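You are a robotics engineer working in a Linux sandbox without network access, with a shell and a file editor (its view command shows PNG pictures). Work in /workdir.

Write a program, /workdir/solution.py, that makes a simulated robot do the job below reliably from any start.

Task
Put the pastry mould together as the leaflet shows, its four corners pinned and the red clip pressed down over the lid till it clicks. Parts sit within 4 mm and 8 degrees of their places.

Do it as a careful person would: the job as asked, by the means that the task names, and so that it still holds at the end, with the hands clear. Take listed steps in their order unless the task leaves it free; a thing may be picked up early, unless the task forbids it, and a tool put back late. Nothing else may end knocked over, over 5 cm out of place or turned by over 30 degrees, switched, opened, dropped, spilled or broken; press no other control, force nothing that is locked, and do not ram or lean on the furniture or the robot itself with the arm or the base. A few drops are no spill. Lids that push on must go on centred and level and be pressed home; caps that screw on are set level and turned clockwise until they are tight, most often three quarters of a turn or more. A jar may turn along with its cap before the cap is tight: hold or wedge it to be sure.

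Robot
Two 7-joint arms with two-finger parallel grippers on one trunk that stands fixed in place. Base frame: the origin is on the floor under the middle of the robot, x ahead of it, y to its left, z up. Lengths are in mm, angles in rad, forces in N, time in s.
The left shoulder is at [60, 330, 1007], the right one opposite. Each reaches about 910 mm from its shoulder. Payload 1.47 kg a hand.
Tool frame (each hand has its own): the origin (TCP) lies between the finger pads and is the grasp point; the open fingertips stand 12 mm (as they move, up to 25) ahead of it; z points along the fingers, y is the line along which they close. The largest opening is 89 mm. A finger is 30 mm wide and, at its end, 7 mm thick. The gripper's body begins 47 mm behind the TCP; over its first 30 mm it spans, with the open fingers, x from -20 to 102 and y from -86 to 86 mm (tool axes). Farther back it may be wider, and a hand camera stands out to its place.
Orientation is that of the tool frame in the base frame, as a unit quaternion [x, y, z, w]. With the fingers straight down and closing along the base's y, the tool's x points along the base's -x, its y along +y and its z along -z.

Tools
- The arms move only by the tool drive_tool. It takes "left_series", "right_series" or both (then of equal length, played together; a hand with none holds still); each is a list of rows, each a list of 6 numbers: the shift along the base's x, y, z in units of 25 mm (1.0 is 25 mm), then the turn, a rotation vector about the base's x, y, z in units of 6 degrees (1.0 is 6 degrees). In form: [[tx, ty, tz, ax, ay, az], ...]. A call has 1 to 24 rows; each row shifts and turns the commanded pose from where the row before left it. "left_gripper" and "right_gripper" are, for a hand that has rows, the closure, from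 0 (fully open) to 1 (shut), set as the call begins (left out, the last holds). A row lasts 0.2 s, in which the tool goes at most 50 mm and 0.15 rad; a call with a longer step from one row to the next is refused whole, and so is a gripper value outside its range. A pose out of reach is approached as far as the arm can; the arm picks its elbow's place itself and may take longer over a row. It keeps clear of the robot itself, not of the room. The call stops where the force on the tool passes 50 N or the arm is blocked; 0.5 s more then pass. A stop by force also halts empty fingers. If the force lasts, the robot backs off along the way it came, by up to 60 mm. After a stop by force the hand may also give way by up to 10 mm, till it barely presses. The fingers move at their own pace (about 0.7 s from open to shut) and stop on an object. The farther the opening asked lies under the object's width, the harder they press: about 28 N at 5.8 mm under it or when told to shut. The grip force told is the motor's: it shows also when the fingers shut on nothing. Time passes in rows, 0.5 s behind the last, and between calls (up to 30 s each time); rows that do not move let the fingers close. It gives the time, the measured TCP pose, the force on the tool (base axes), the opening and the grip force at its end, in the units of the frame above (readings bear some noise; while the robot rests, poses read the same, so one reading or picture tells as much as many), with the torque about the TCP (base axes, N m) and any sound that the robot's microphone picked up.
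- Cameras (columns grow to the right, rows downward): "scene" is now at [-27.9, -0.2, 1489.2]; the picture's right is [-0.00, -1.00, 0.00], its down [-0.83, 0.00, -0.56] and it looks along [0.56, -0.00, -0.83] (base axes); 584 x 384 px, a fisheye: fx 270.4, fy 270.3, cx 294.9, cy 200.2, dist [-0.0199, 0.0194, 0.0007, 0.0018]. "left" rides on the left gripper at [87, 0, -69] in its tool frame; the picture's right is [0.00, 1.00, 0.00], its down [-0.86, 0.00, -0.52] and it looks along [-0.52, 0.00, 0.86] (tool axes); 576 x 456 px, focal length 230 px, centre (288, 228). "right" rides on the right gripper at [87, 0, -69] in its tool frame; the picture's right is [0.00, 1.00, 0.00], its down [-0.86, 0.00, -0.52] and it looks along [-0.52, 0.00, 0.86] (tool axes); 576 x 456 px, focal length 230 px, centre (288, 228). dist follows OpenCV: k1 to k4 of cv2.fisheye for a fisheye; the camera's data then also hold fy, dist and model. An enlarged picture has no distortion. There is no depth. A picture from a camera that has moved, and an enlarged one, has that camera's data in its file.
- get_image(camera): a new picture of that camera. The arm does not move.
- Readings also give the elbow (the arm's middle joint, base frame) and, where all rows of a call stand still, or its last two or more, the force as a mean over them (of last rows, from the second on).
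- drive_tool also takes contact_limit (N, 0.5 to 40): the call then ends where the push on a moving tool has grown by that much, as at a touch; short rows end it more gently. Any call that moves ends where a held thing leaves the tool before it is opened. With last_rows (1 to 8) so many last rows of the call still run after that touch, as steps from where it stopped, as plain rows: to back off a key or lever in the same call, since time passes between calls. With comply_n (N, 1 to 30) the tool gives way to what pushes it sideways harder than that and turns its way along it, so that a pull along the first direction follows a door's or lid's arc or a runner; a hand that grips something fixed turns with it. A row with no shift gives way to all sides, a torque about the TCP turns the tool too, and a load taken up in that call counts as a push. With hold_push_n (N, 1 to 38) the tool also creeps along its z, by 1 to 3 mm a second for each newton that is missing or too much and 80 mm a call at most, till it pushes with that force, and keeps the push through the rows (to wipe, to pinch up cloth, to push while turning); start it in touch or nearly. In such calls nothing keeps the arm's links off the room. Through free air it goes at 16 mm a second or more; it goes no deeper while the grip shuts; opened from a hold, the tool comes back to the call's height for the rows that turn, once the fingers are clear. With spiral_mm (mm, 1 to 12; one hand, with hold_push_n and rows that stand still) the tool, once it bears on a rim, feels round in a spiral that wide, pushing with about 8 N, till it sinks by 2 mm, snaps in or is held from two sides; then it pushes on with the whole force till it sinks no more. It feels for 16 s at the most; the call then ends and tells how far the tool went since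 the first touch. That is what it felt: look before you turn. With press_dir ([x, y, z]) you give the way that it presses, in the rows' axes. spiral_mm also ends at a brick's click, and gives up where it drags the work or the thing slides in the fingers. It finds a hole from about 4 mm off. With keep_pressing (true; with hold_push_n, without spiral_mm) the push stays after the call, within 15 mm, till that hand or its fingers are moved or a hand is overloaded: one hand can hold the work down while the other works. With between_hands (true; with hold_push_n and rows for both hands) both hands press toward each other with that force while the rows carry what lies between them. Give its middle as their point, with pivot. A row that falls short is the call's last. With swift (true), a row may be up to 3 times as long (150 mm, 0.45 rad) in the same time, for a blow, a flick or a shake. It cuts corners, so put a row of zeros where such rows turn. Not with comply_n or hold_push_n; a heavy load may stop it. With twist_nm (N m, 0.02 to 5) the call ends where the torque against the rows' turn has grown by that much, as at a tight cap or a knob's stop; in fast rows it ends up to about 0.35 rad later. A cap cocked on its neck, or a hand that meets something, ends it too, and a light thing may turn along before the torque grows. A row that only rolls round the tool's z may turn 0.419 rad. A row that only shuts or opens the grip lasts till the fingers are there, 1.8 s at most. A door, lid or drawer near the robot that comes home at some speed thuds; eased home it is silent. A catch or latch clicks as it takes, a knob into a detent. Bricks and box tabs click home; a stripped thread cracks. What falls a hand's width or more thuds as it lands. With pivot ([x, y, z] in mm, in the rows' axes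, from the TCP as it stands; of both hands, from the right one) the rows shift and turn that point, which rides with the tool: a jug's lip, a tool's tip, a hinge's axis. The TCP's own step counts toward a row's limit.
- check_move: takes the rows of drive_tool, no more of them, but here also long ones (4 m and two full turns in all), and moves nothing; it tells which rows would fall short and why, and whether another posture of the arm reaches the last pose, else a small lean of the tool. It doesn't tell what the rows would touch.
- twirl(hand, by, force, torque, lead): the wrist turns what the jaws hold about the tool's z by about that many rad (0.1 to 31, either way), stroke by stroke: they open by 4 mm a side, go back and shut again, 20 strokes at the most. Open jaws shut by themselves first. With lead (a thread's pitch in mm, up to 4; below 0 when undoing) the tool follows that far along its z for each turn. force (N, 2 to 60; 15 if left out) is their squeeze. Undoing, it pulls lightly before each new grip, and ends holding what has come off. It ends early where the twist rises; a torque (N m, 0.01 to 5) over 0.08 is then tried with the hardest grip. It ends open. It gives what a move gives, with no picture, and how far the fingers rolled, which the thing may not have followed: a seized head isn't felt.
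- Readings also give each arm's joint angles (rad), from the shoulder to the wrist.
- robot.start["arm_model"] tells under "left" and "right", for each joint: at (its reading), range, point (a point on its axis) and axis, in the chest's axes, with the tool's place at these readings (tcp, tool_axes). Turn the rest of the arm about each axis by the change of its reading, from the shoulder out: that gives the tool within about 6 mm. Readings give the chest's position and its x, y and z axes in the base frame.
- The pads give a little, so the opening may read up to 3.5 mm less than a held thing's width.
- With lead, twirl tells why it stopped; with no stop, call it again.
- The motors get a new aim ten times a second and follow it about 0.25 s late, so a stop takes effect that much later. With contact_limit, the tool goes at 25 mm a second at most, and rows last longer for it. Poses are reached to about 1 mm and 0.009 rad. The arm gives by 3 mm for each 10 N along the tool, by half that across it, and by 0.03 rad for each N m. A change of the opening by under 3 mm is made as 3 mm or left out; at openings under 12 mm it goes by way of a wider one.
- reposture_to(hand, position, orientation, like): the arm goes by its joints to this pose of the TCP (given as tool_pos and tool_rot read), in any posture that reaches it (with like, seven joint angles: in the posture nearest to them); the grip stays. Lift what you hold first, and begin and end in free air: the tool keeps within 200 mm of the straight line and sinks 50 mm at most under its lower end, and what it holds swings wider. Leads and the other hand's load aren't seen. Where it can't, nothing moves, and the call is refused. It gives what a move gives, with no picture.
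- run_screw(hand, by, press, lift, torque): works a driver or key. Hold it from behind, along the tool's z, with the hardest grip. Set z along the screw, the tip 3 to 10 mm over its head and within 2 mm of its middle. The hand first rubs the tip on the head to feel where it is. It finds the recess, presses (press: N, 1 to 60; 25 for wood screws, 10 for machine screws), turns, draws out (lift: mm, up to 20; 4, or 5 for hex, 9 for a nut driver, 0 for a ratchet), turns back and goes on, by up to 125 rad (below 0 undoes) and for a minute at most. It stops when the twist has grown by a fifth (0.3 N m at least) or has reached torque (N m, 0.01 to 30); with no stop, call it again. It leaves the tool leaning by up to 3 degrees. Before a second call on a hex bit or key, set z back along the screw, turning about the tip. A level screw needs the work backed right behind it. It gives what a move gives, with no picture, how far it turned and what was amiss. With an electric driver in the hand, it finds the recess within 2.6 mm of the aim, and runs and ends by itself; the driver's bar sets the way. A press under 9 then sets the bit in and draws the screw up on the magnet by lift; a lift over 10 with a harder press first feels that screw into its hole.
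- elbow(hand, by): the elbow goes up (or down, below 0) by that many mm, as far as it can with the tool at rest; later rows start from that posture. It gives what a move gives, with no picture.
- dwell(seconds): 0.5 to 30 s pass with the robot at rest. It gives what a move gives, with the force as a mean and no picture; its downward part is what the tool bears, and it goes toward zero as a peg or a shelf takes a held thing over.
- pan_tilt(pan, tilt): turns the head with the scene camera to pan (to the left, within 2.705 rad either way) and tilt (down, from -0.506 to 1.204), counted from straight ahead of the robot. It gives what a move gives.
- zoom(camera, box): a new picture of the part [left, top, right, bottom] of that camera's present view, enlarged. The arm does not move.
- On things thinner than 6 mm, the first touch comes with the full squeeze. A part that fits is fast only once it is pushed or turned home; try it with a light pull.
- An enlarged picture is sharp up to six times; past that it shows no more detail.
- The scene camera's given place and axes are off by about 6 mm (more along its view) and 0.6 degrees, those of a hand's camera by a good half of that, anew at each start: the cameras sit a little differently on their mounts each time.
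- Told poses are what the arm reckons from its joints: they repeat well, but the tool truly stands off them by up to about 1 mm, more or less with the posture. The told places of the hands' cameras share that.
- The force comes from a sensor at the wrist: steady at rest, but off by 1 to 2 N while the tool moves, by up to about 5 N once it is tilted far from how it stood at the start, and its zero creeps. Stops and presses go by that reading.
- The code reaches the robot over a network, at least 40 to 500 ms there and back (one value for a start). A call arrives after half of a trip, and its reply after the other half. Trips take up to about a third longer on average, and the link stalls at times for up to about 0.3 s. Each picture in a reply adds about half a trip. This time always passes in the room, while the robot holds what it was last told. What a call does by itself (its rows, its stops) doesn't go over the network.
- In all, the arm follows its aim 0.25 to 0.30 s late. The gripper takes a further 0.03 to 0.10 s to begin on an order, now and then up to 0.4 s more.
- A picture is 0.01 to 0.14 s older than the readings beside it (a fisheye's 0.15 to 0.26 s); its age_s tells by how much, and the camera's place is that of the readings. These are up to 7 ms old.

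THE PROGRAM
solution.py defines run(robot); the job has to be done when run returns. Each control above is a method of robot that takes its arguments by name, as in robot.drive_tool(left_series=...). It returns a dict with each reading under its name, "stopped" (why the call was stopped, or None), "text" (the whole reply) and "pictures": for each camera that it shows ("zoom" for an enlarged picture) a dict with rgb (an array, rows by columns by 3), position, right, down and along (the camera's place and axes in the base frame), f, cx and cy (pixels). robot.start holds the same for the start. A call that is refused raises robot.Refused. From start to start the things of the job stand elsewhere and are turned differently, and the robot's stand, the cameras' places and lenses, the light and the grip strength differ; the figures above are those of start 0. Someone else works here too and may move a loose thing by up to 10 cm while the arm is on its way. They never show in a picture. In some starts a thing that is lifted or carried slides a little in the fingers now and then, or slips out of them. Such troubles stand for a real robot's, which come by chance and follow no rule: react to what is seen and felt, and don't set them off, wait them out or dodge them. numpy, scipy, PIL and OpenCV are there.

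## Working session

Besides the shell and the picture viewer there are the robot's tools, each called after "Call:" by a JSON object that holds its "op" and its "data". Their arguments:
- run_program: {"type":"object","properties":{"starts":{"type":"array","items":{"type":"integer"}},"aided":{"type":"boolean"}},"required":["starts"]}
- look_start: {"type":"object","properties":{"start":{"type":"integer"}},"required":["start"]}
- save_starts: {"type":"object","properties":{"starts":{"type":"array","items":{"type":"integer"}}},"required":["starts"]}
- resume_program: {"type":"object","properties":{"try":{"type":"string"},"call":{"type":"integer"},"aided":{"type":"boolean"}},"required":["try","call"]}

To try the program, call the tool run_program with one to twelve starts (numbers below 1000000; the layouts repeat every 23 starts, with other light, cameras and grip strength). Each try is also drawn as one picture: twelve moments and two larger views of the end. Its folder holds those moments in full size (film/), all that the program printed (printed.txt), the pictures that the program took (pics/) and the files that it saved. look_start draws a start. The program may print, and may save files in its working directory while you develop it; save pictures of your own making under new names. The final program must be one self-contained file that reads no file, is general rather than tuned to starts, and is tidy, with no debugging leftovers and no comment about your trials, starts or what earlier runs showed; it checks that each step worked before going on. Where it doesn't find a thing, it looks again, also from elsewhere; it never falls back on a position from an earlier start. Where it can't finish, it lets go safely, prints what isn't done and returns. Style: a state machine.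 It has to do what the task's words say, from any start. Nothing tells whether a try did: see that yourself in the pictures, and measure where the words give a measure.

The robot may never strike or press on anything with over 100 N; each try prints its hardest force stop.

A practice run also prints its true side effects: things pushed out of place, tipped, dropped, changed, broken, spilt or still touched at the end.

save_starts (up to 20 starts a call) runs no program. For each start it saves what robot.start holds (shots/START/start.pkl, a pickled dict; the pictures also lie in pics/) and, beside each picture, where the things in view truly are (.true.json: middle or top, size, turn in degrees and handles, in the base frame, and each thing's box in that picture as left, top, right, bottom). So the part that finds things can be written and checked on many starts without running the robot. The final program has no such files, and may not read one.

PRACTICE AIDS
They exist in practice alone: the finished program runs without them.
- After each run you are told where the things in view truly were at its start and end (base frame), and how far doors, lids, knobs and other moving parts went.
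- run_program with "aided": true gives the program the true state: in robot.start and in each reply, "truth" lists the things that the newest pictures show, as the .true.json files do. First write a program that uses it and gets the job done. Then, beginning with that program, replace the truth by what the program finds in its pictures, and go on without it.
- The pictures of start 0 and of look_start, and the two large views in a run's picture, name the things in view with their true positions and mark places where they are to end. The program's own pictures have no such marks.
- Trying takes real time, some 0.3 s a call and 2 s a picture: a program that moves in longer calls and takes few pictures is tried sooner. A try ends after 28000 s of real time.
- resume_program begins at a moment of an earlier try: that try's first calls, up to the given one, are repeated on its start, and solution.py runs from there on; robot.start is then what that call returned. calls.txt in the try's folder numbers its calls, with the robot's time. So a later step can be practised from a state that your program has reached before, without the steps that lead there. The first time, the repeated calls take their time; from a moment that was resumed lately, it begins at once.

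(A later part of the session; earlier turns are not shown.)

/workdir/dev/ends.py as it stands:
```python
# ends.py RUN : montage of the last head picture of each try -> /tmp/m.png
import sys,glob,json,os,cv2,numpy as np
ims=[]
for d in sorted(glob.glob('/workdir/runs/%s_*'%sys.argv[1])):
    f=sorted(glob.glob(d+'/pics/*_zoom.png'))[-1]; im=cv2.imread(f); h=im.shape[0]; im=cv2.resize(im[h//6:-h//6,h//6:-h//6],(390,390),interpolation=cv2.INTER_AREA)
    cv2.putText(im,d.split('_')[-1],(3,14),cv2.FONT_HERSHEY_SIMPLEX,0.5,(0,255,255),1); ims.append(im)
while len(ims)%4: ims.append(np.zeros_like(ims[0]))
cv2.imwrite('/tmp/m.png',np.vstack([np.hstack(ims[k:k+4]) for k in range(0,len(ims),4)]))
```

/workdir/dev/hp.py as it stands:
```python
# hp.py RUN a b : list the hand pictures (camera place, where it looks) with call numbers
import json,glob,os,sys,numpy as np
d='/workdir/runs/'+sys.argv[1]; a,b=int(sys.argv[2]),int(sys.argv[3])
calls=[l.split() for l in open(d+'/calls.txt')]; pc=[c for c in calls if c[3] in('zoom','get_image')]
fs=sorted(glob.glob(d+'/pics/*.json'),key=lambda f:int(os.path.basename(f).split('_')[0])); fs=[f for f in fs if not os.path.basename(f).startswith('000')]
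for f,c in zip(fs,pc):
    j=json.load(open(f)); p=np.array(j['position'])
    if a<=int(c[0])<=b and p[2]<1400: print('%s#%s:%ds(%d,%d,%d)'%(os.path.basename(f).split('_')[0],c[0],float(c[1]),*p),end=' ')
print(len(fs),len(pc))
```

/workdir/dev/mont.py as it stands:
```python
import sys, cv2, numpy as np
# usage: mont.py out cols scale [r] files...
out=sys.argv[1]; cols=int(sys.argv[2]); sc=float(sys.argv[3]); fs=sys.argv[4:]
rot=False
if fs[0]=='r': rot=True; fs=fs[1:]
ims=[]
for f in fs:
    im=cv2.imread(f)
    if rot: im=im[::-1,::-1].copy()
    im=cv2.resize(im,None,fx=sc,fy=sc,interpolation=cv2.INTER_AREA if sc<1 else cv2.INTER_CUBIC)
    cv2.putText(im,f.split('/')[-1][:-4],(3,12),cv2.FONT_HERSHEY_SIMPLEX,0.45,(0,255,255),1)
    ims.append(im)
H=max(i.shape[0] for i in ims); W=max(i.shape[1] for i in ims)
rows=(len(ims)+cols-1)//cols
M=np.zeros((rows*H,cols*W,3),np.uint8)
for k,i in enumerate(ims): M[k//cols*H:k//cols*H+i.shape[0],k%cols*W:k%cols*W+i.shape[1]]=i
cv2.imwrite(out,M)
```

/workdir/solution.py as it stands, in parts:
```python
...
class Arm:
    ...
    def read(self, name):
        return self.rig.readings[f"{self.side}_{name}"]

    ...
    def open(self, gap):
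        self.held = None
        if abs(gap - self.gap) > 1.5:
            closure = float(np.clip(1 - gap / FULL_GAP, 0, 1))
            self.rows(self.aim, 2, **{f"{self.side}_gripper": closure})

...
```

View /tmp/m.png

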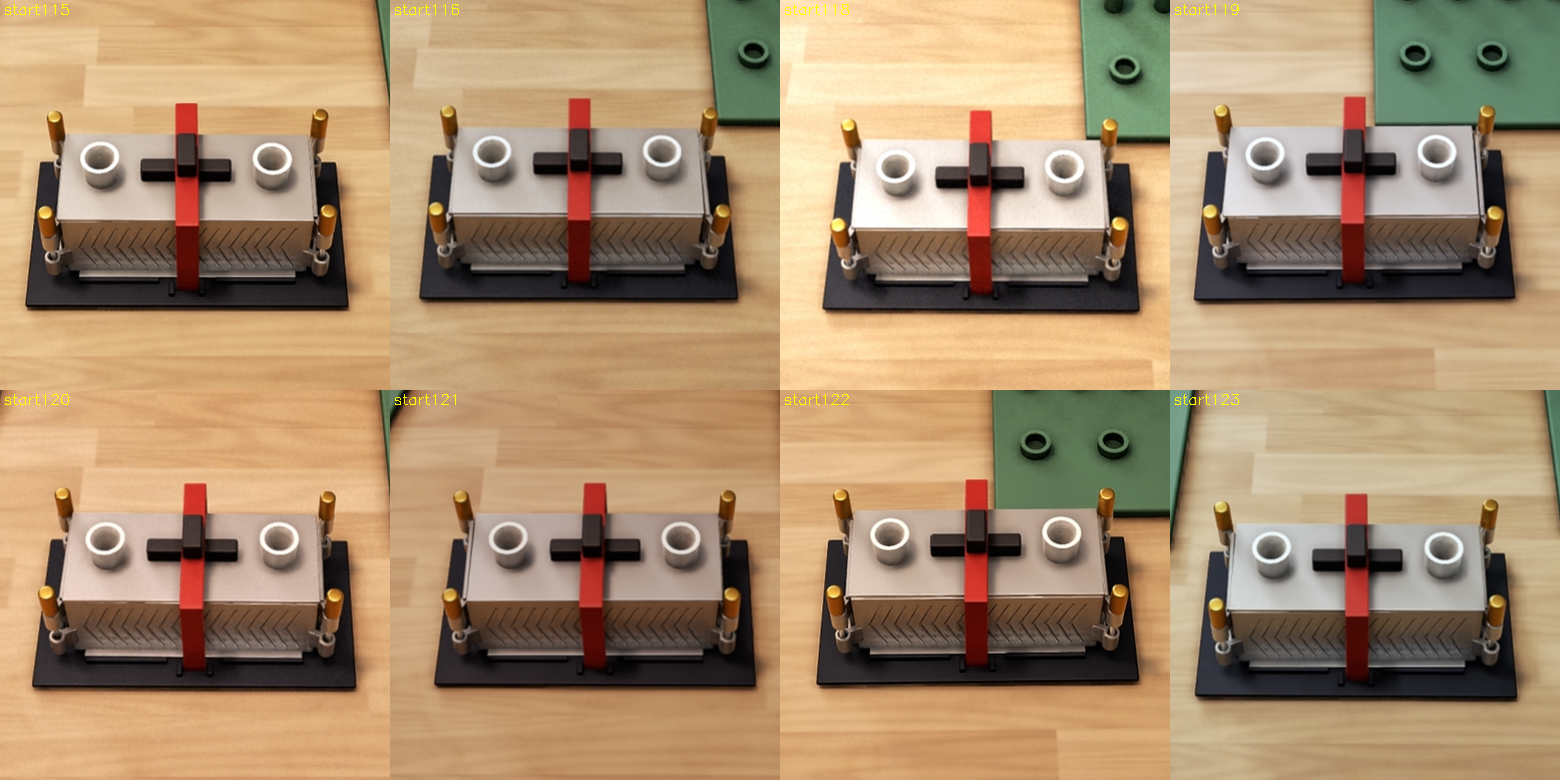

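```bash
cd /workdir; python3 dev/hp.py 029_start118 385 412; awk '$1>=390 && $1<=412 {printf "%s:%d:%s ",$1,$2,substr($4,1,1)}' runs/029_start118/calls.txt; cd runs/029_start118/pics; F=$(ls | grep png | awk -F_ '$1>=435 && $1<=460' | sort -n); echo $F; python3 /workdir/dev/mont.py /tmp/m.png 4 0.55 $(echo "$F" | tail -8)
```

```text
437#392:723s(388,109,998) 442#397:739s(563,-73,937) 458#412:763s(601,-232,1089) 170 170
390:721:d 391:723:d 392:723:z 393:723:z 394:732:r 395:734:d 396:739:r 397:739:z 398:740:z 399:741:d 400:744:d 401:745:d 402:747:d 403:748:d 404:749:d 405:751:d 406:752:d 407:757:r 408:757:z 409:757:z 410:760:d 411:763:r 412:763:z 437_zoom.png 438_zoom.png 442_zoom.png 443_zoom.png 454_zoom.png 455_zoom.png 458_zoom.png 460_zoom.png
```

View /tmp/m.png

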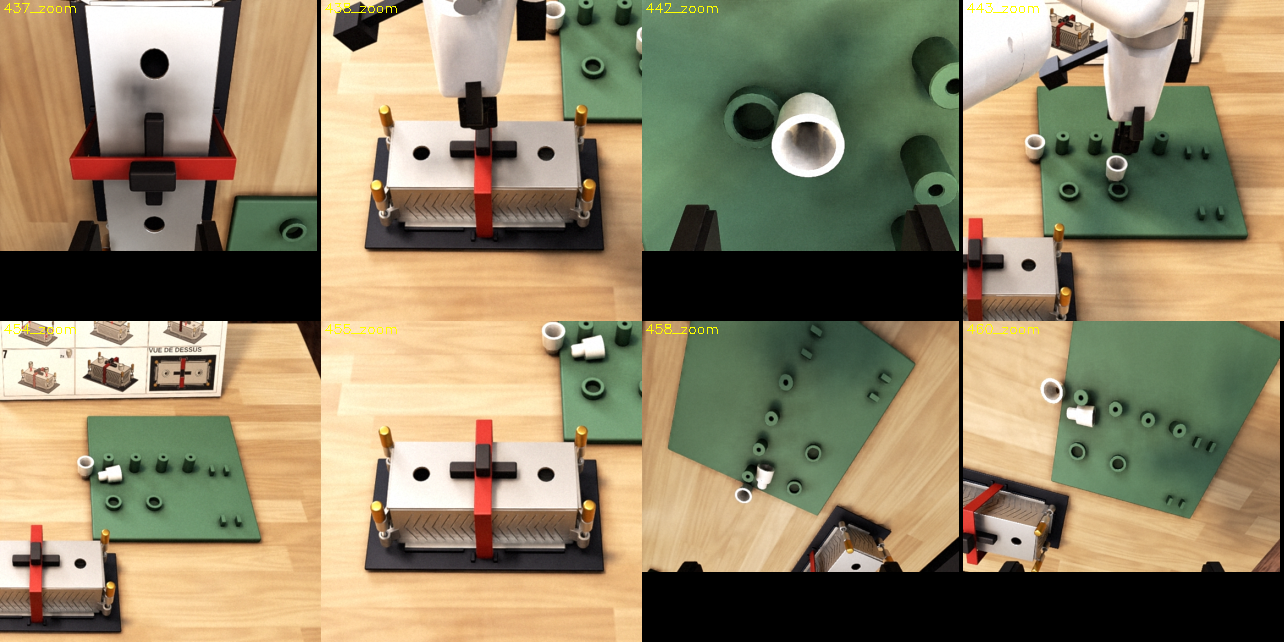

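Call:
{"op": "run_program", "data": {"starts": [124,125,126,127,129,134,136,137]}}

```text
start 124: the program ran to its end; ended at 1006 s after 468 calls; force stops 0; side effects: none; picture: runs/030_start124/film.png
truly, at the start (base frame, mm): mould sole middle [590.0, 145.0, 746.0], turned -90.0 degrees; long mould wall middle [508.0, 499.0, 787.0], turned 92.0 degrees; short mould wall middle [672.0, 311.0, 787.0], turned -93.0 degrees; long mould wall middle [801.0, 304.0, 753.0], turned 92.0 degrees; short mould wall middle [603.0, 401.0, 787.0], turned -87.0 degrees; corner pin middle [615.0, -47.0, 792.0], turned -90.0 degrees; corner pin middle [615.0, -92.0, 792.0], turned -90.0 degrees; corner pin middle [615.0, -137.0, 792.0], turned -90.0 degrees; corner pin middle [615.0, -182.0, 792.0], turned -90.0 degrees; mould lid middle [698.0, -145.0, 763.0], turned -90.0 degrees; pastry chimney middle [572.0, -166.0, 770.0], turned 92.0 degrees; pastry chimney middle [665.0, -20.0, 770.0], turned -54.0 degrees; lid clip middle [555.0, -230.0, 805.0], turned -90.0 degrees; mould lid board middle [610.0, -145.0, 762.0], turned -90.0 degrees; mould wall board middle [611.0, 432.0, 746.0], turned -88.0 degrees; mould leaflet middle [889.0, -53.0, 873.0], turned -90.0 degrees
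truly, at the end (base frame, mm): mould sole middle [390.0, 1.0, 746.0], turned -90.0 degrees; long mould wall middle [428.0, 1.0, 782.0], turned -90.0 degrees; short mould wall middle [391.0, -92.0, 782.0], turned -180.0 degrees; long mould wall middle [352.0, 1.0, 782.0], turned 90.0 degrees; short mould wall middle [391.0, 93.0, 782.0], turned -1.0 degrees; corner pin middle [432.0, 96.0, 797.0], turned -89.0 degrees; corner pin middle [432.0, -95.0, 797.0], turned 135.0 degrees; corner pin middle [349.0, 97.0, 797.0], turned -90.0 degrees; corner pin middle [349.0, -96.0, 797.0], turned -89.0 degrees; mould lid middle [391.0, 1.0, 822.0], turned 90.0 degrees; pastry chimney middle [391.0, -59.0, 824.0], turned 91.0 degrees; pastry chimney middle [391.0, 62.0, 824.0], turned -53.0 degrees; lid clip middle [390.0, 1.0, 800.0], turned 90.0 degrees
Looking again: the left hand did not close rightly on the sole.
The mould is put together.

start 125: the program ran to its end; ended at 832 s after 491 calls; force stops 0; side effects: none; picture: runs/030_start125/film.png
truly, at the start (base frame, mm): mould sole middle [602.0, 161.0, 746.0], turned -89.0 degrees; long mould wall middle [503.0, 565.0, 787.0], turned 47.0 degrees; short mould wall middle [620.0, 348.0, 787.0], turned -91.0 degrees; long mould wall middle [469.0, 403.0, 787.0], turned -9.0 degrees; short mould wall middle [636.0, 554.0, 787.0], turned -105.0 degrees; corner pin middle [615.0, -47.0, 792.0], turned -90.0 degrees; corner pin middle [615.0, -92.0, 792.0], turned -90.0 degrees; corner pin middle [615.0, -137.0, 792.0], turned -90.0 degrees; corner pin middle [615.0, -182.0, 792.0], turned -90.0 degrees; mould lid middle [698.0, -145.0, 763.0], turned -90.0 degrees; pastry chimney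 middle [518.0, -172.0, 770.0], turned 157.0 degrees; pastry chimney middle [663.0, -292.0, 758.0], turned 95.0 degrees; lid clip middle [555.0, -230.0, 805.0], turned -90.0 degrees; mould wall board middle [588.0, 439.0, 746.0], turned -91.0 degrees
truly, at the end (base frame, mm): mould sole middle [390.0, 21.0, 746.0], turned -90.0 degrees; long mould wall middle [352.0, 18.0, 782.0], turned 90.0 degrees; short mould wall middle [391.0, 113.0, 782.0], turned 2.0 degrees; long mould wall middle [428.0, 21.0, 782.0], turned -90.0 degrees; short mould wall middle [391.0, -72.0, 782.0], turned -179.0 degrees; corner pin middle [432.0, -76.0, 797.0], turned -46.0 degrees; corner pin middle [433.0, 118.0, 797.0], turned -134.0 degrees; corner pin middle [349.0, -77.0, 797.0], turned -135.0 degrees; corner pin middle [350.0, 116.0, 797.0], turned 89.0 degrees; mould lid middle [391.0, 21.0, 822.0], turned -90.0 degrees; pastry chimney middle [392.0, 81.0, 824.0], turned -23.0 degrees; pastry chimney middle [391.0, -39.0, 824.0], turned -85.0 degrees; lid clip middle [390.0, 21.0, 800.0], turned -90.0 degrees
Looking again: the clip is not seen in its place.
The mould is put together.

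start 126: the program ran to its end; ended at 776 s after 437 calls; force stops 0; side effects: none; picture: runs/030_start126/film.png
truly, at the start (base frame, mm): mould sole middle [590.0, 145.0, 746.0], turned -90.0 degrees; long mould wall middle [738.0, 400.0, 787.0], turned 97.0 degrees; short mould wall middle [481.0, 403.0, 787.0], turned -12.0 degrees; long mould wall middle [637.0, 471.0, 787.0], turned -80.0 degrees; short mould wall middle [607.0, 317.0, 787.0], turned 39.0 degrees; corner pin middle [615.0, -47.0, 792.0], turned -90.0 degrees; corner pin middle [615.0, -92.0, 792.0], turned -90.0 degrees; corner pin middle [615.0, -137.0, 792.0], turned -90.0 degrees; corner pin middle [615.0, -182.0, 792.0], turned -90.0 degrees; mould lid middle [698.0, -145.0, 763.0], turned -90.0 degrees; pastry chimney middle [540.0, -50.0, 770.0], turned -90.0 degrees; pastry chimney middle [512.0, -134.0, 770.0], turned -146.0 degrees; lid clip middle [555.0, -230.0, 805.0], turned -90.0 degrees; mould lid board middle [610.0, -145.0, 762.0], turned -90.0 degrees; mould wall board middle [608.0, 424.0, 746.0], turned -92.0 degrees
truly, at the end (base frame, mm): mould sole middle [379.0, 41.0, 746.0], turned -90.0 degrees; long mould wall middle [417.0, 41.0, 782.0], turned -90.0 degrees; short mould wall middle [379.0, 134.0, 782.0], turned 0.0 degrees; long mould wall middle [341.0, 40.0, 782.0], turned 90.0 degrees; short mould wall middle [379.0, -53.0, 782.0], turned -179.0 degrees; corner pin middle [421.0, 137.0, 797.0], turned -89.0 degrees; corner pin middle [422.0, -56.0, 797.0], turned -90.0 degrees; corner pin middle [338.0, 138.0, 797.0], turned 135.0 degrees; corner pin middle [338.0, -57.0, 797.0], turned -91.0 degrees; mould lid middle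 [380.0, 40.0, 823.0], turned 90.0 degrees; pastry chimney middle [381.0, -21.0, 824.0], turned -90.0 degrees; pastry chimney middle [381.0, 99.0, 824.0], turned -146.0 degrees; lid clip middle [379.0, 41.0, 800.0], turned -90.0 degrees
Looking again: the hand met something on its way to the lid.
The mould is put together.

start 127: the program ran to its end; ended at 932 s after 527 calls; force stops 0; side effects: none; picture: runs/030_start127/film.png
truly, at the start (base frame, mm): mould sole middle [590.0, -5.0, 746.0], turned -90.0 degrees; long mould wall middle [654.0, 306.0, 787.0], turned 64.0 degrees; short mould wall middle [748.0, 161.0, 747.0], turned 99.0 degrees; long mould wall middle [610.0, 329.0, 787.0], turned 71.0 degrees; short mould wall middle [546.0, 402.0, 787.0], turned -19.0 degrees; corner pin middle [615.0, -197.0, 792.0], turned -90.0 degrees; corner pin middle [615.0, -242.0, 792.0], turned -90.0 degrees; corner pin middle [615.0, -287.0, 792.0], turned -90.0 degrees; corner pin middle [615.0, -332.0, 792.0], turned -90.0 degrees; mould lid middle [698.0, -295.0, 763.0], turned -90.0 degrees; pastry chimney middle [709.0, -166.0, 770.0], turned -12.0 degrees; pastry chimney middle [527.0, -344.0, 770.0], turned 171.0 degrees; lid clip middle [555.0, -380.0, 805.0], turned -90.0 degrees; mould wall board middle [608.0, 330.0, 746.0], turned -109.0 degrees
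truly, at the end (base frame, mm): mould sole middle [430.0, 1.0, 746.0], turned -90.0 degrees; long mould wall middle [468.0, 2.0, 782.0], turned -90.0 degrees; short mould wall middle [431.0, 94.0, 782.0], turned 0.0 degrees; long mould wall middle [393.0, 1.0, 782.0], turned 90.0 degrees; short mould wall middle [431.0, -91.0, 782.0], turned 180.0 degrees; corner pin middle [473.0, 98.0, 797.0], turned -136.0 degrees; corner pin middle [473.0, -94.0, 797.0], turned -47.0 degrees; corner pin middle [390.0, 97.0, 797.0], turned -90.0 degrees; corner pin middle [390.0, -95.0, 797.0], turned -91.0 degrees; mould lid middle [430.0, 0.0, 822.0], turned 90.0 degrees; pastry chimney middle [430.0, -60.0, 824.0], turned -13.0 degrees; pastry chimney middle [430.0, 60.0, 824.0], turned 171.0 degrees; lid clip middle [430.0, 1.0, 800.0], turned 90.0 degrees
Looking again: the lid does not go into its place.
The mould is put together.

start 129: the program ran to its end; ended at 758 s after 429 calls; force stops 0; side effects: none; picture: runs/030_start129/film.png
truly, at the start (base frame, mm): mould sole middle [590.0, 45.0, 746.0], turned -90.0 degrees; long mould wall middle [711.0, 272.0, 787.0], turned -109.0 degrees; short mould wall middle [518.0, 389.0, 787.0], turned -134.0 degrees; long mould wall middle [630.0, 269.0, 787.0], turned 92.0 degrees; short mould wall middle [596.0, 473.0, 787.0], turned 74.0 degrees; corner pin middle [615.0, -147.0, 792.0], turned -90.0 degrees; corner pin middle [615.0, -192.0, 792.0], turned -90.0 degrees; corner pin middle [615.0, -237.0, 792.0], turned -90.0 degrees; corner pin middle [615.0, -282.0, 792.0], turned -90.0 degrees; mould lid middle [698.0, -245.0, 763.0], turned -90.0 degrees; pastry chimney middle [542.0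, -258.0, 770.0], turned 86.0 degrees; pastry chimney middle [573.0, -211.0, 770.0], turned 56.0 degrees; lid clip middle [555.0, -330.0, 805.0], turned -90.0 degrees; mould lid board middle [610.0, -245.0, 762.0], turned -90.0 degrees
truly, at the end (base frame, mm): mould sole middle [419.0, 41.0, 746.0], turned -90.0 degrees; long mould wall middle [382.0, 40.0, 782.0], turned 90.0 degrees; short mould wall middle [420.0, 134.0, 782.0], turned 0.0 degrees; long mould wall middle [457.0, 42.0, 782.0], turned -90.0 degrees; short mould wall middle [420.0, -52.0, 782.0], turned -179.0 degrees; corner pin middle [461.0, 137.0, 797.0], turned -90.0 degrees; corner pin middle [461.0, -54.0, 797.0], turned -90.0 degrees; corner pin middle [378.0, 137.0, 797.0], turned -89.0 degrees; corner pin middle [379.0, -57.0, 797.0], turned -135.0 degrees; mould lid middle [420.0, 40.0, 822.0], turned -90.0 degrees; pastry chimney middle [421.0, -20.0, 824.0], turned 85.0 degrees; pastry chimney middle [420.0, 100.0, 824.0], turned 55.0 degrees; lid clip middle [419.0, 41.0, 800.0], turned 91.0 degrees
The mould is put together.

start 134: the program ran to its end; ended at 897 s after 473 calls; force stops 0; side effects: none; picture: runs/030_start134/film.png
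truly, at the start (base frame, mm): mould sole middle [637.0, 126.0, 746.0], turned -88.0 degrees; long mould wall middle [636.0, 294.0, 787.0], turned -56.0 degrees; short mould wall middle [491.0, 391.0, 787.0], turned 170.0 degrees; long mould wall middle [534.0, 432.0, 787.0], turned 161.0 degrees; short mould wall middle [518.0, 514.0, 787.0], turned 8.0 degrees; corner pin middle [615.0, -47.0, 792.0], turned -90.0 degrees; corner pin middle [615.0, -92.0, 792.0], turned -90.0 degrees; corner pin middle [615.0, -137.0, 792.0], turned -90.0 degrees; corner pin middle [615.0, -182.0, 792.0], turned -90.0 degrees; mould lid middle [701.0, -207.0, 763.0], turned 105.0 degrees; pastry chimney middle [540.0, -50.0, 770.0], turned -90.0 degrees; pastry chimney middle [563.0, -285.0, 758.0], turned 8.0 degrees; lid clip middle [555.0, -230.0, 805.0], turned -90.0 degrees; mould wall board middle [579.0, 424.0, 746.0], turned -100.0 degrees
truly, at the end (base frame, mm): mould sole middle [389.0, -1.0, 746.0], turned -90.0 degrees; long mould wall middle [427.0, 0.0, 782.0], turned -90.0 degrees; short mould wall middle [389.0, 92.0, 782.0], turned 1.0 degrees; long mould wall middle [351.0, -1.0, 782.0], turned 90.0 degrees; short mould wall middle [389.0, -93.0, 782.0], turned 180.0 degrees; corner pin middle [430.0, 97.0, 797.0], turned -133.0 degrees; corner pin middle [431.0, -97.0, 797.0], turned 90.0 degrees; corner pin middle [348.0, -97.0, 797.0], turned -135.0 degrees; corner pin middle [348.0, 95.0, 797.0], turned 90.0 degrees; mould lid middle [390.0, 0.0, 822.0], turned 90.0 degrees; pastry chimney middle [390.0, 60.0, 824.0], turned 90.0 degrees; pastry chimney middle [391.0, -60.0, 824.0], turned -172.0 degrees; lid clip middle [389.0, -1.0, 800.0], turned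 90.0 degrees
The mould is put together.

start 136: the program ran to its end; ended at 875 s after 483 calls; force stops 0; side effects: none; picture: runs/030_start136/film.png
truly, at the start (base frame, mm): mould sole middle [621.0, 58.0, 746.0], turned -94.0 degrees; long mould wall middle [807.0, 249.0, 754.0], turned 87.0 degrees; short mould wall middle [514.0, 318.0, 787.0], turned 160.0 degrees; long mould wall middle [636.0, 351.0, 787.0], turned 84.0 degrees; short mould wall middle [718.0, 458.0, 787.0], turned -76.0 degrees; corner pin middle [624.0, -150.0, 792.0], turned -90.0 degrees; corner pin middle [624.0, -195.0, 792.0], turned -90.0 degrees; corner pin middle [624.0, -240.0, 792.0], turned -90.0 degrees; corner pin middle [624.0, -285.0, 792.0], turned -90.0 degrees; mould lid middle [697.0, -366.0, 763.0], turned -91.0 degrees; pastry chimney middle [669.0, -235.0, 770.0], turned 126.0 degrees; pastry chimney middle [698.0, -184.0, 770.0], turned 100.0 degrees; lid clip middle [565.0, -334.0, 805.0], turned -90.0 degrees; mould lid board middle [619.0, -249.0, 762.0], turned -90.0 degrees; mould wall board middle [633.0, 351.0, 746.0], turned -96.0 degrees
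truly, at the end (base frame, mm): mould sole middle [430.0, 20.0, 746.0], turned -90.0 degrees; long mould wall middle [392.0, 19.0, 782.0], turned 90.0 degrees; short mould wall middle [432.0, -73.0, 782.0], turned -180.0 degrees; long mould wall middle [468.0, 20.0, 782.0], turned -90.0 degrees; short mould wall middle [429.0, 112.0, 782.0], turned 0.0 degrees; corner pin middle [471.0, 117.0, 797.0], turned -135.0 degrees; corner pin middle [473.0, -77.0, 797.0], turned -91.0 degrees; corner pin middle [388.0, 115.0, 797.0], turned -90.0 degrees; corner pin middle [390.0, -77.0, 797.0], turned -133.0 degrees; mould lid middle [431.0, 19.0, 822.0], turned -90.0 degrees; pastry chimney middle [432.0, 79.0, 824.0], turned 127.0 degrees; pastry chimney middle [431.0, -41.0, 824.0], turned 101.0 degrees; lid clip middle [430.0, 20.0, 800.0], turned 90.0 degrees
Looking again: the long wall slipped out of the left hand.
The mould is put together.

start 137: the program ran to its end; ended at 962 s after 506 calls; force stops 0; side effects: none; picture: runs/030_start137/film.png
truly, at the start (base frame, mm): mould sole middle [590.0, 95.0, 746.0], turned -90.0 degrees; long mould wall middle [747.0, 402.0, 787.0], turned -81.0 degrees; short mould wall middle [514.0, 363.0, 787.0], turned 155.0 degrees; long mould wall middle [590.0, 199.0, 751.0], turned -176.0 degrees; short mould wall middle [683.0, 474.0, 787.0], turned -106.0 degrees; corner pin middle [614.0, -103.0, 792.0], turned -88.0 degrees; corner pin middle [616.0, -148.0, 792.0], turned -88.0 degrees; corner pin middle [617.0, -193.0, 792.0], turned -88.0 degrees; corner pin middle [618.0, -238.0, 792.0], turned -88.0 degrees; mould lid middle [687.0, -257.0, 763.0], turned -82.0 degrees; pastry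 chimney middle [651.0, -60.0, 758.0], turned 82.0 degrees; pastry chimney middle [527.0, -200.0, 770.0], turned 69.0 degrees; lid clip middle [560.0, -289.0, 805.0], turned -88.0 degrees; mould lid board middle [612.0, -202.0, 762.0], turned -88.0 degrees; mould wall board middle [610.0, 385.0, 746.0], turned -90.0 degrees
truly, at the end (base frame, mm): mould sole middle [379.0, -18.0, 746.0], turned -90.0 degrees; long mould wall middle [342.0, -19.0, 782.0], turned 90.0 degrees; short mould wall middle [379.0, 74.0, 782.0], turned 0.0 degrees; long mould wall middle [417.0, -19.0, 782.0], turned -89.0 degrees; short mould wall middle [381.0, -111.0, 782.0], turned 180.0 degrees; corner pin middle [421.0, 78.0, 797.0], turned -131.0 degrees; corner pin middle [423.0, -115.0, 797.0], turned -41.0 degrees; corner pin middle [337.0, 77.0, 797.0], turned -87.0 degrees; corner pin middle [339.0, -115.0, 797.0], turned -87.0 degrees; mould lid middle [380.0, -19.0, 822.0], turned 90.0 degrees; pastry chimney middle [380.0, -79.0, 824.0], turned 80.0 degrees; pastry chimney middle [380.0, 40.0, 824.0], turned 70.0 degrees; lid clip middle [379.0, -18.0, 800.0], turned 91.0 degrees
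Looking again: the sole slipped out of the left hand.
The mould is put together.
```

```bash
cd /workdir; cmp solution.py backup/solution_029.py && cmp solution.py runs/030_start124/solution.py && cmp solution.py runs/029_start115/solution.py && echo same file
python3 - <<'E'
import numpy as np
# true end positions (x,y) as printed: sole, longs, shorts, pins, lid, chimneys, clip
R={115:"441 2 403 2 478 2 442 -90 440 94 481 98 483 -94 400 98 400 -94 441 3 442 63 440 -57 441 2",
116:"429 -1 390 0 466 -1 427 -94 428 92 468 -97 469 95 385 -98 386 97 430 0 430 61 430 -60 429 -1",
118:"390 19 352 19 427 20 389 -74 389 112 430 116 430 -77 347 116 348 -79 390 19 390 -41 390 78 390 19",
119:"390 1 427 1 352 1 388 -92 390 94 431 97 429 -96 346 -95 348 98 391 3 391 -57 390 63 390 1",
120:"420 41 382 42 458 41 421 134 419 -52 463 136 461 -55 380 139 378 -56 421 41 421 -19 420 102 420 41",
121:"420 40 382 40 457 40 420 132 420 -53 460 137 461 -57 377 136 379 -56 420 38 421 99 421 -22 420 40",
122:"439 0 401 0 477 0 438 93 438 -92 480 98 479 -95 396 -97 397 97 441 1 440 -59 440 61 439 0",
123:"439 1 401 0 476 0 440 -92 437 93 479 98 482 -96 396 96 399 -96 439 0 440 -60 439 60 439 1",
124:"390 1 428 1 352 1 391 -92 391 93 432 96 432 -95 349 97 349 -96 391 1 391 -59 391 62 390 1",
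125:"390 21 352 18 428 21 391 113 391 -72 432 -76 433 118 349 -77 350 116 391 21 392 81 391 -39 390 21",
126:"379 41 417 41 341 40 379 134 379 -53 421 137 422 -56 338 138 338 -57 380 40 381 -21 381 99 379 41",
127:"430 1 468 2 393 1 431 94 431 -91 473 98 473 -94 390 97 390 -95 430 0 430 -60 430 60 430 1",
129:"419 41 382 40 457 42 420 134 420 -52 461 137 461 -54 378 137 379 -57 420 40 421 -20 420 100 419 41",
134:"389 -1 427 0 351 -1 389 92 389 -93 430 97 431 -97 348 -97 348 95 390 0 390 60 391 -60 389 -1",
136:"430 20 392 19 468 20 432 -73 429 112 471 117 473 -77 388 115 390 -77 431 19 432 79 431 -41 430 20",
137:"379 -18 342 -19 417 -19 379 74 381 -111 421 78 423 -115 337 77 339 -115 380 -19 380 -79 380 40 379 -18"}
N=np.array([(37.6,0)]*2+[(0,92.6)]*2+[(41.5,96.5)]*4+[(0,0)]+[(0,60)]*2+[(0,0)])
for s,t in R.items():
    p=np.array(t.split(),float).reshape(-1,2); print(s,'worst %.1f'%np.linalg.norm(abs(p[1:]-p[0])-N,axis=1).max(),end='; ')
E
echo; cat runs/029_*/printed.txt runs/030_*/printed.txt | sort | uniq -c; grep -l slipped runs/029_*/printed.txt runs/030_*/printed.txt | wc -l; python3 dev/ends.py 030
```

```text
same file
115 worst 1.6; 116 worst 2.5; 118 worst 1.6; 119 worst 2.5; 120 worst 2.1; 121 worst 2.2; 122 worst 2.2; 123 worst 2.1; 124 worst 1.6; 125 worst 3.0; 126 worst 2.8; 127 worst 2.1; 129 worst 2.2; 134 worst 2.2; 136 worst 2.2; 137 worst 2.5; 
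      1 Looking again: the clip is not seen in its place.
      1 Looking again: the hand met something on its way to the lid.
      1 Looking again: the left arm finds no clear way.
      1 Looking again: the left hand did not close rightly on the chimney.
      1 Looking again: the left hand did not close rightly on the long wall.
      2 Looking again: the left hand did not close rightly on the sole.
      1 Looking again: the lid does not go into its place.
      1 Looking again: the lid slipped out of the right hand.
      1 Looking again: the long wall slipped out of the left hand.
      3 Looking again: the short wall slipped out of the left hand.
      4 Looking again: the sole slipped out of the left hand.
     16 The mould is put together.
6
```

View /tmp/m.png

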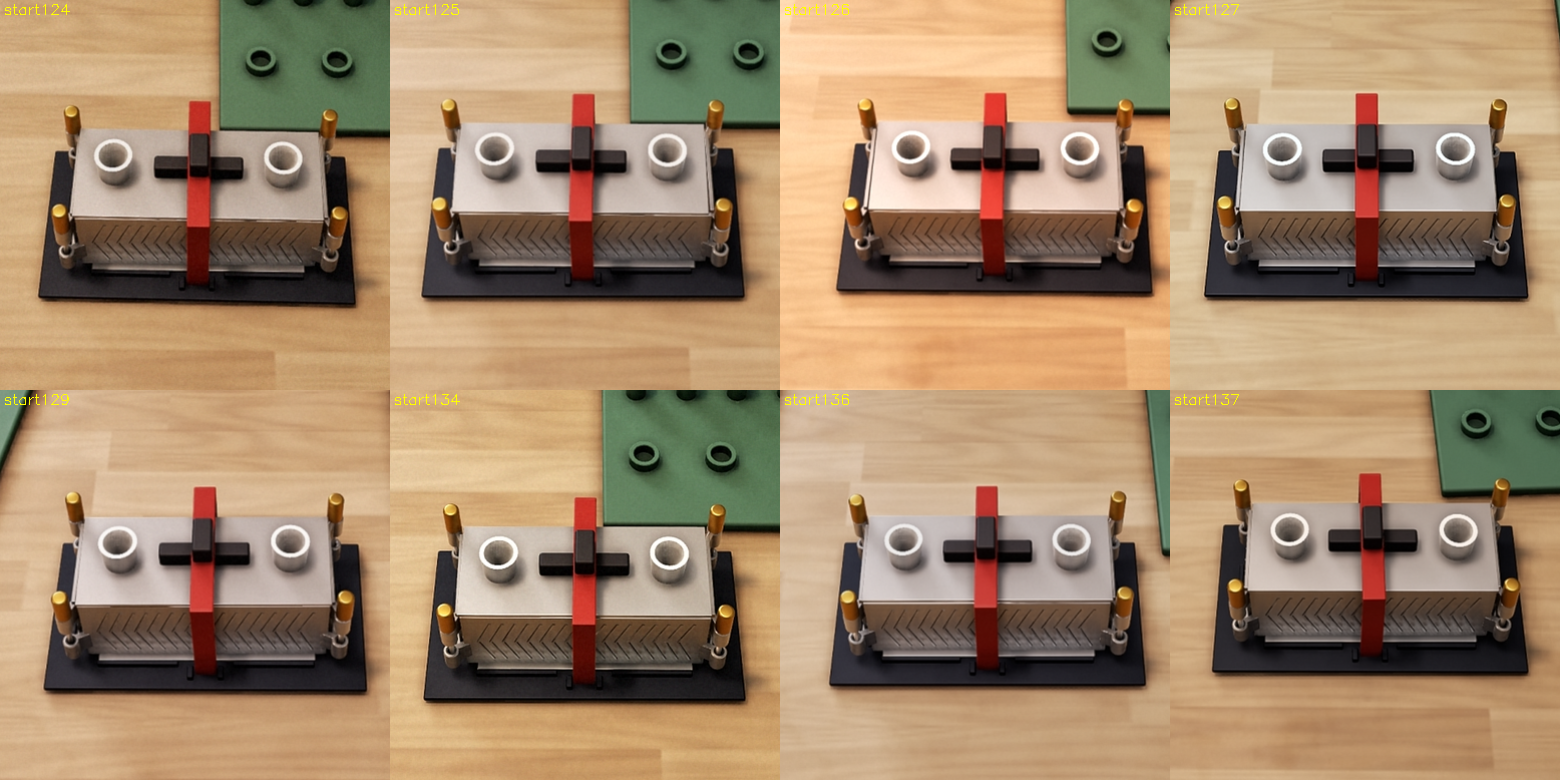

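```bash
cd /workdir && cmp solution.py backup/solution_029.py && echo "identical to the tried file" && python3 -c "import ast;ast.parse(open('solution.py').read());print('parses')" && wc -l solution.py && echo "--- file access / practice aids in the program:" && (grep -nE "open\(|pickle|imread|imwrite|np\.load|np\.save|truth|\.true\.json" solution.py || echo none)
```

```text
identical to the tried file
parses
2453 solution.py
--- file access / practice aids in the program:
1282:    def open(self, gap):
1290:        self.open(0)
1292:            self.open(self.gap + RELEASE)
1305:        self.open(self.width + RELEASE)
1971:        arm.open(FULL_GAP)
2072:            arm.open(FULL_GAP)
2087:            arm.open(FULL_GAP)
2135:        arm.open(FULL_GAP)
2145:            arm.open(FULL_GAP)
2244:        arm.open(pick.gap)
2262:        arm.open(min(pick.gap, self.planner.opening(pick, part, 0.5)))
2304:        taker.open(grip.gaps[0])
2411:                arm.open(max(arm.gap, 14))
```

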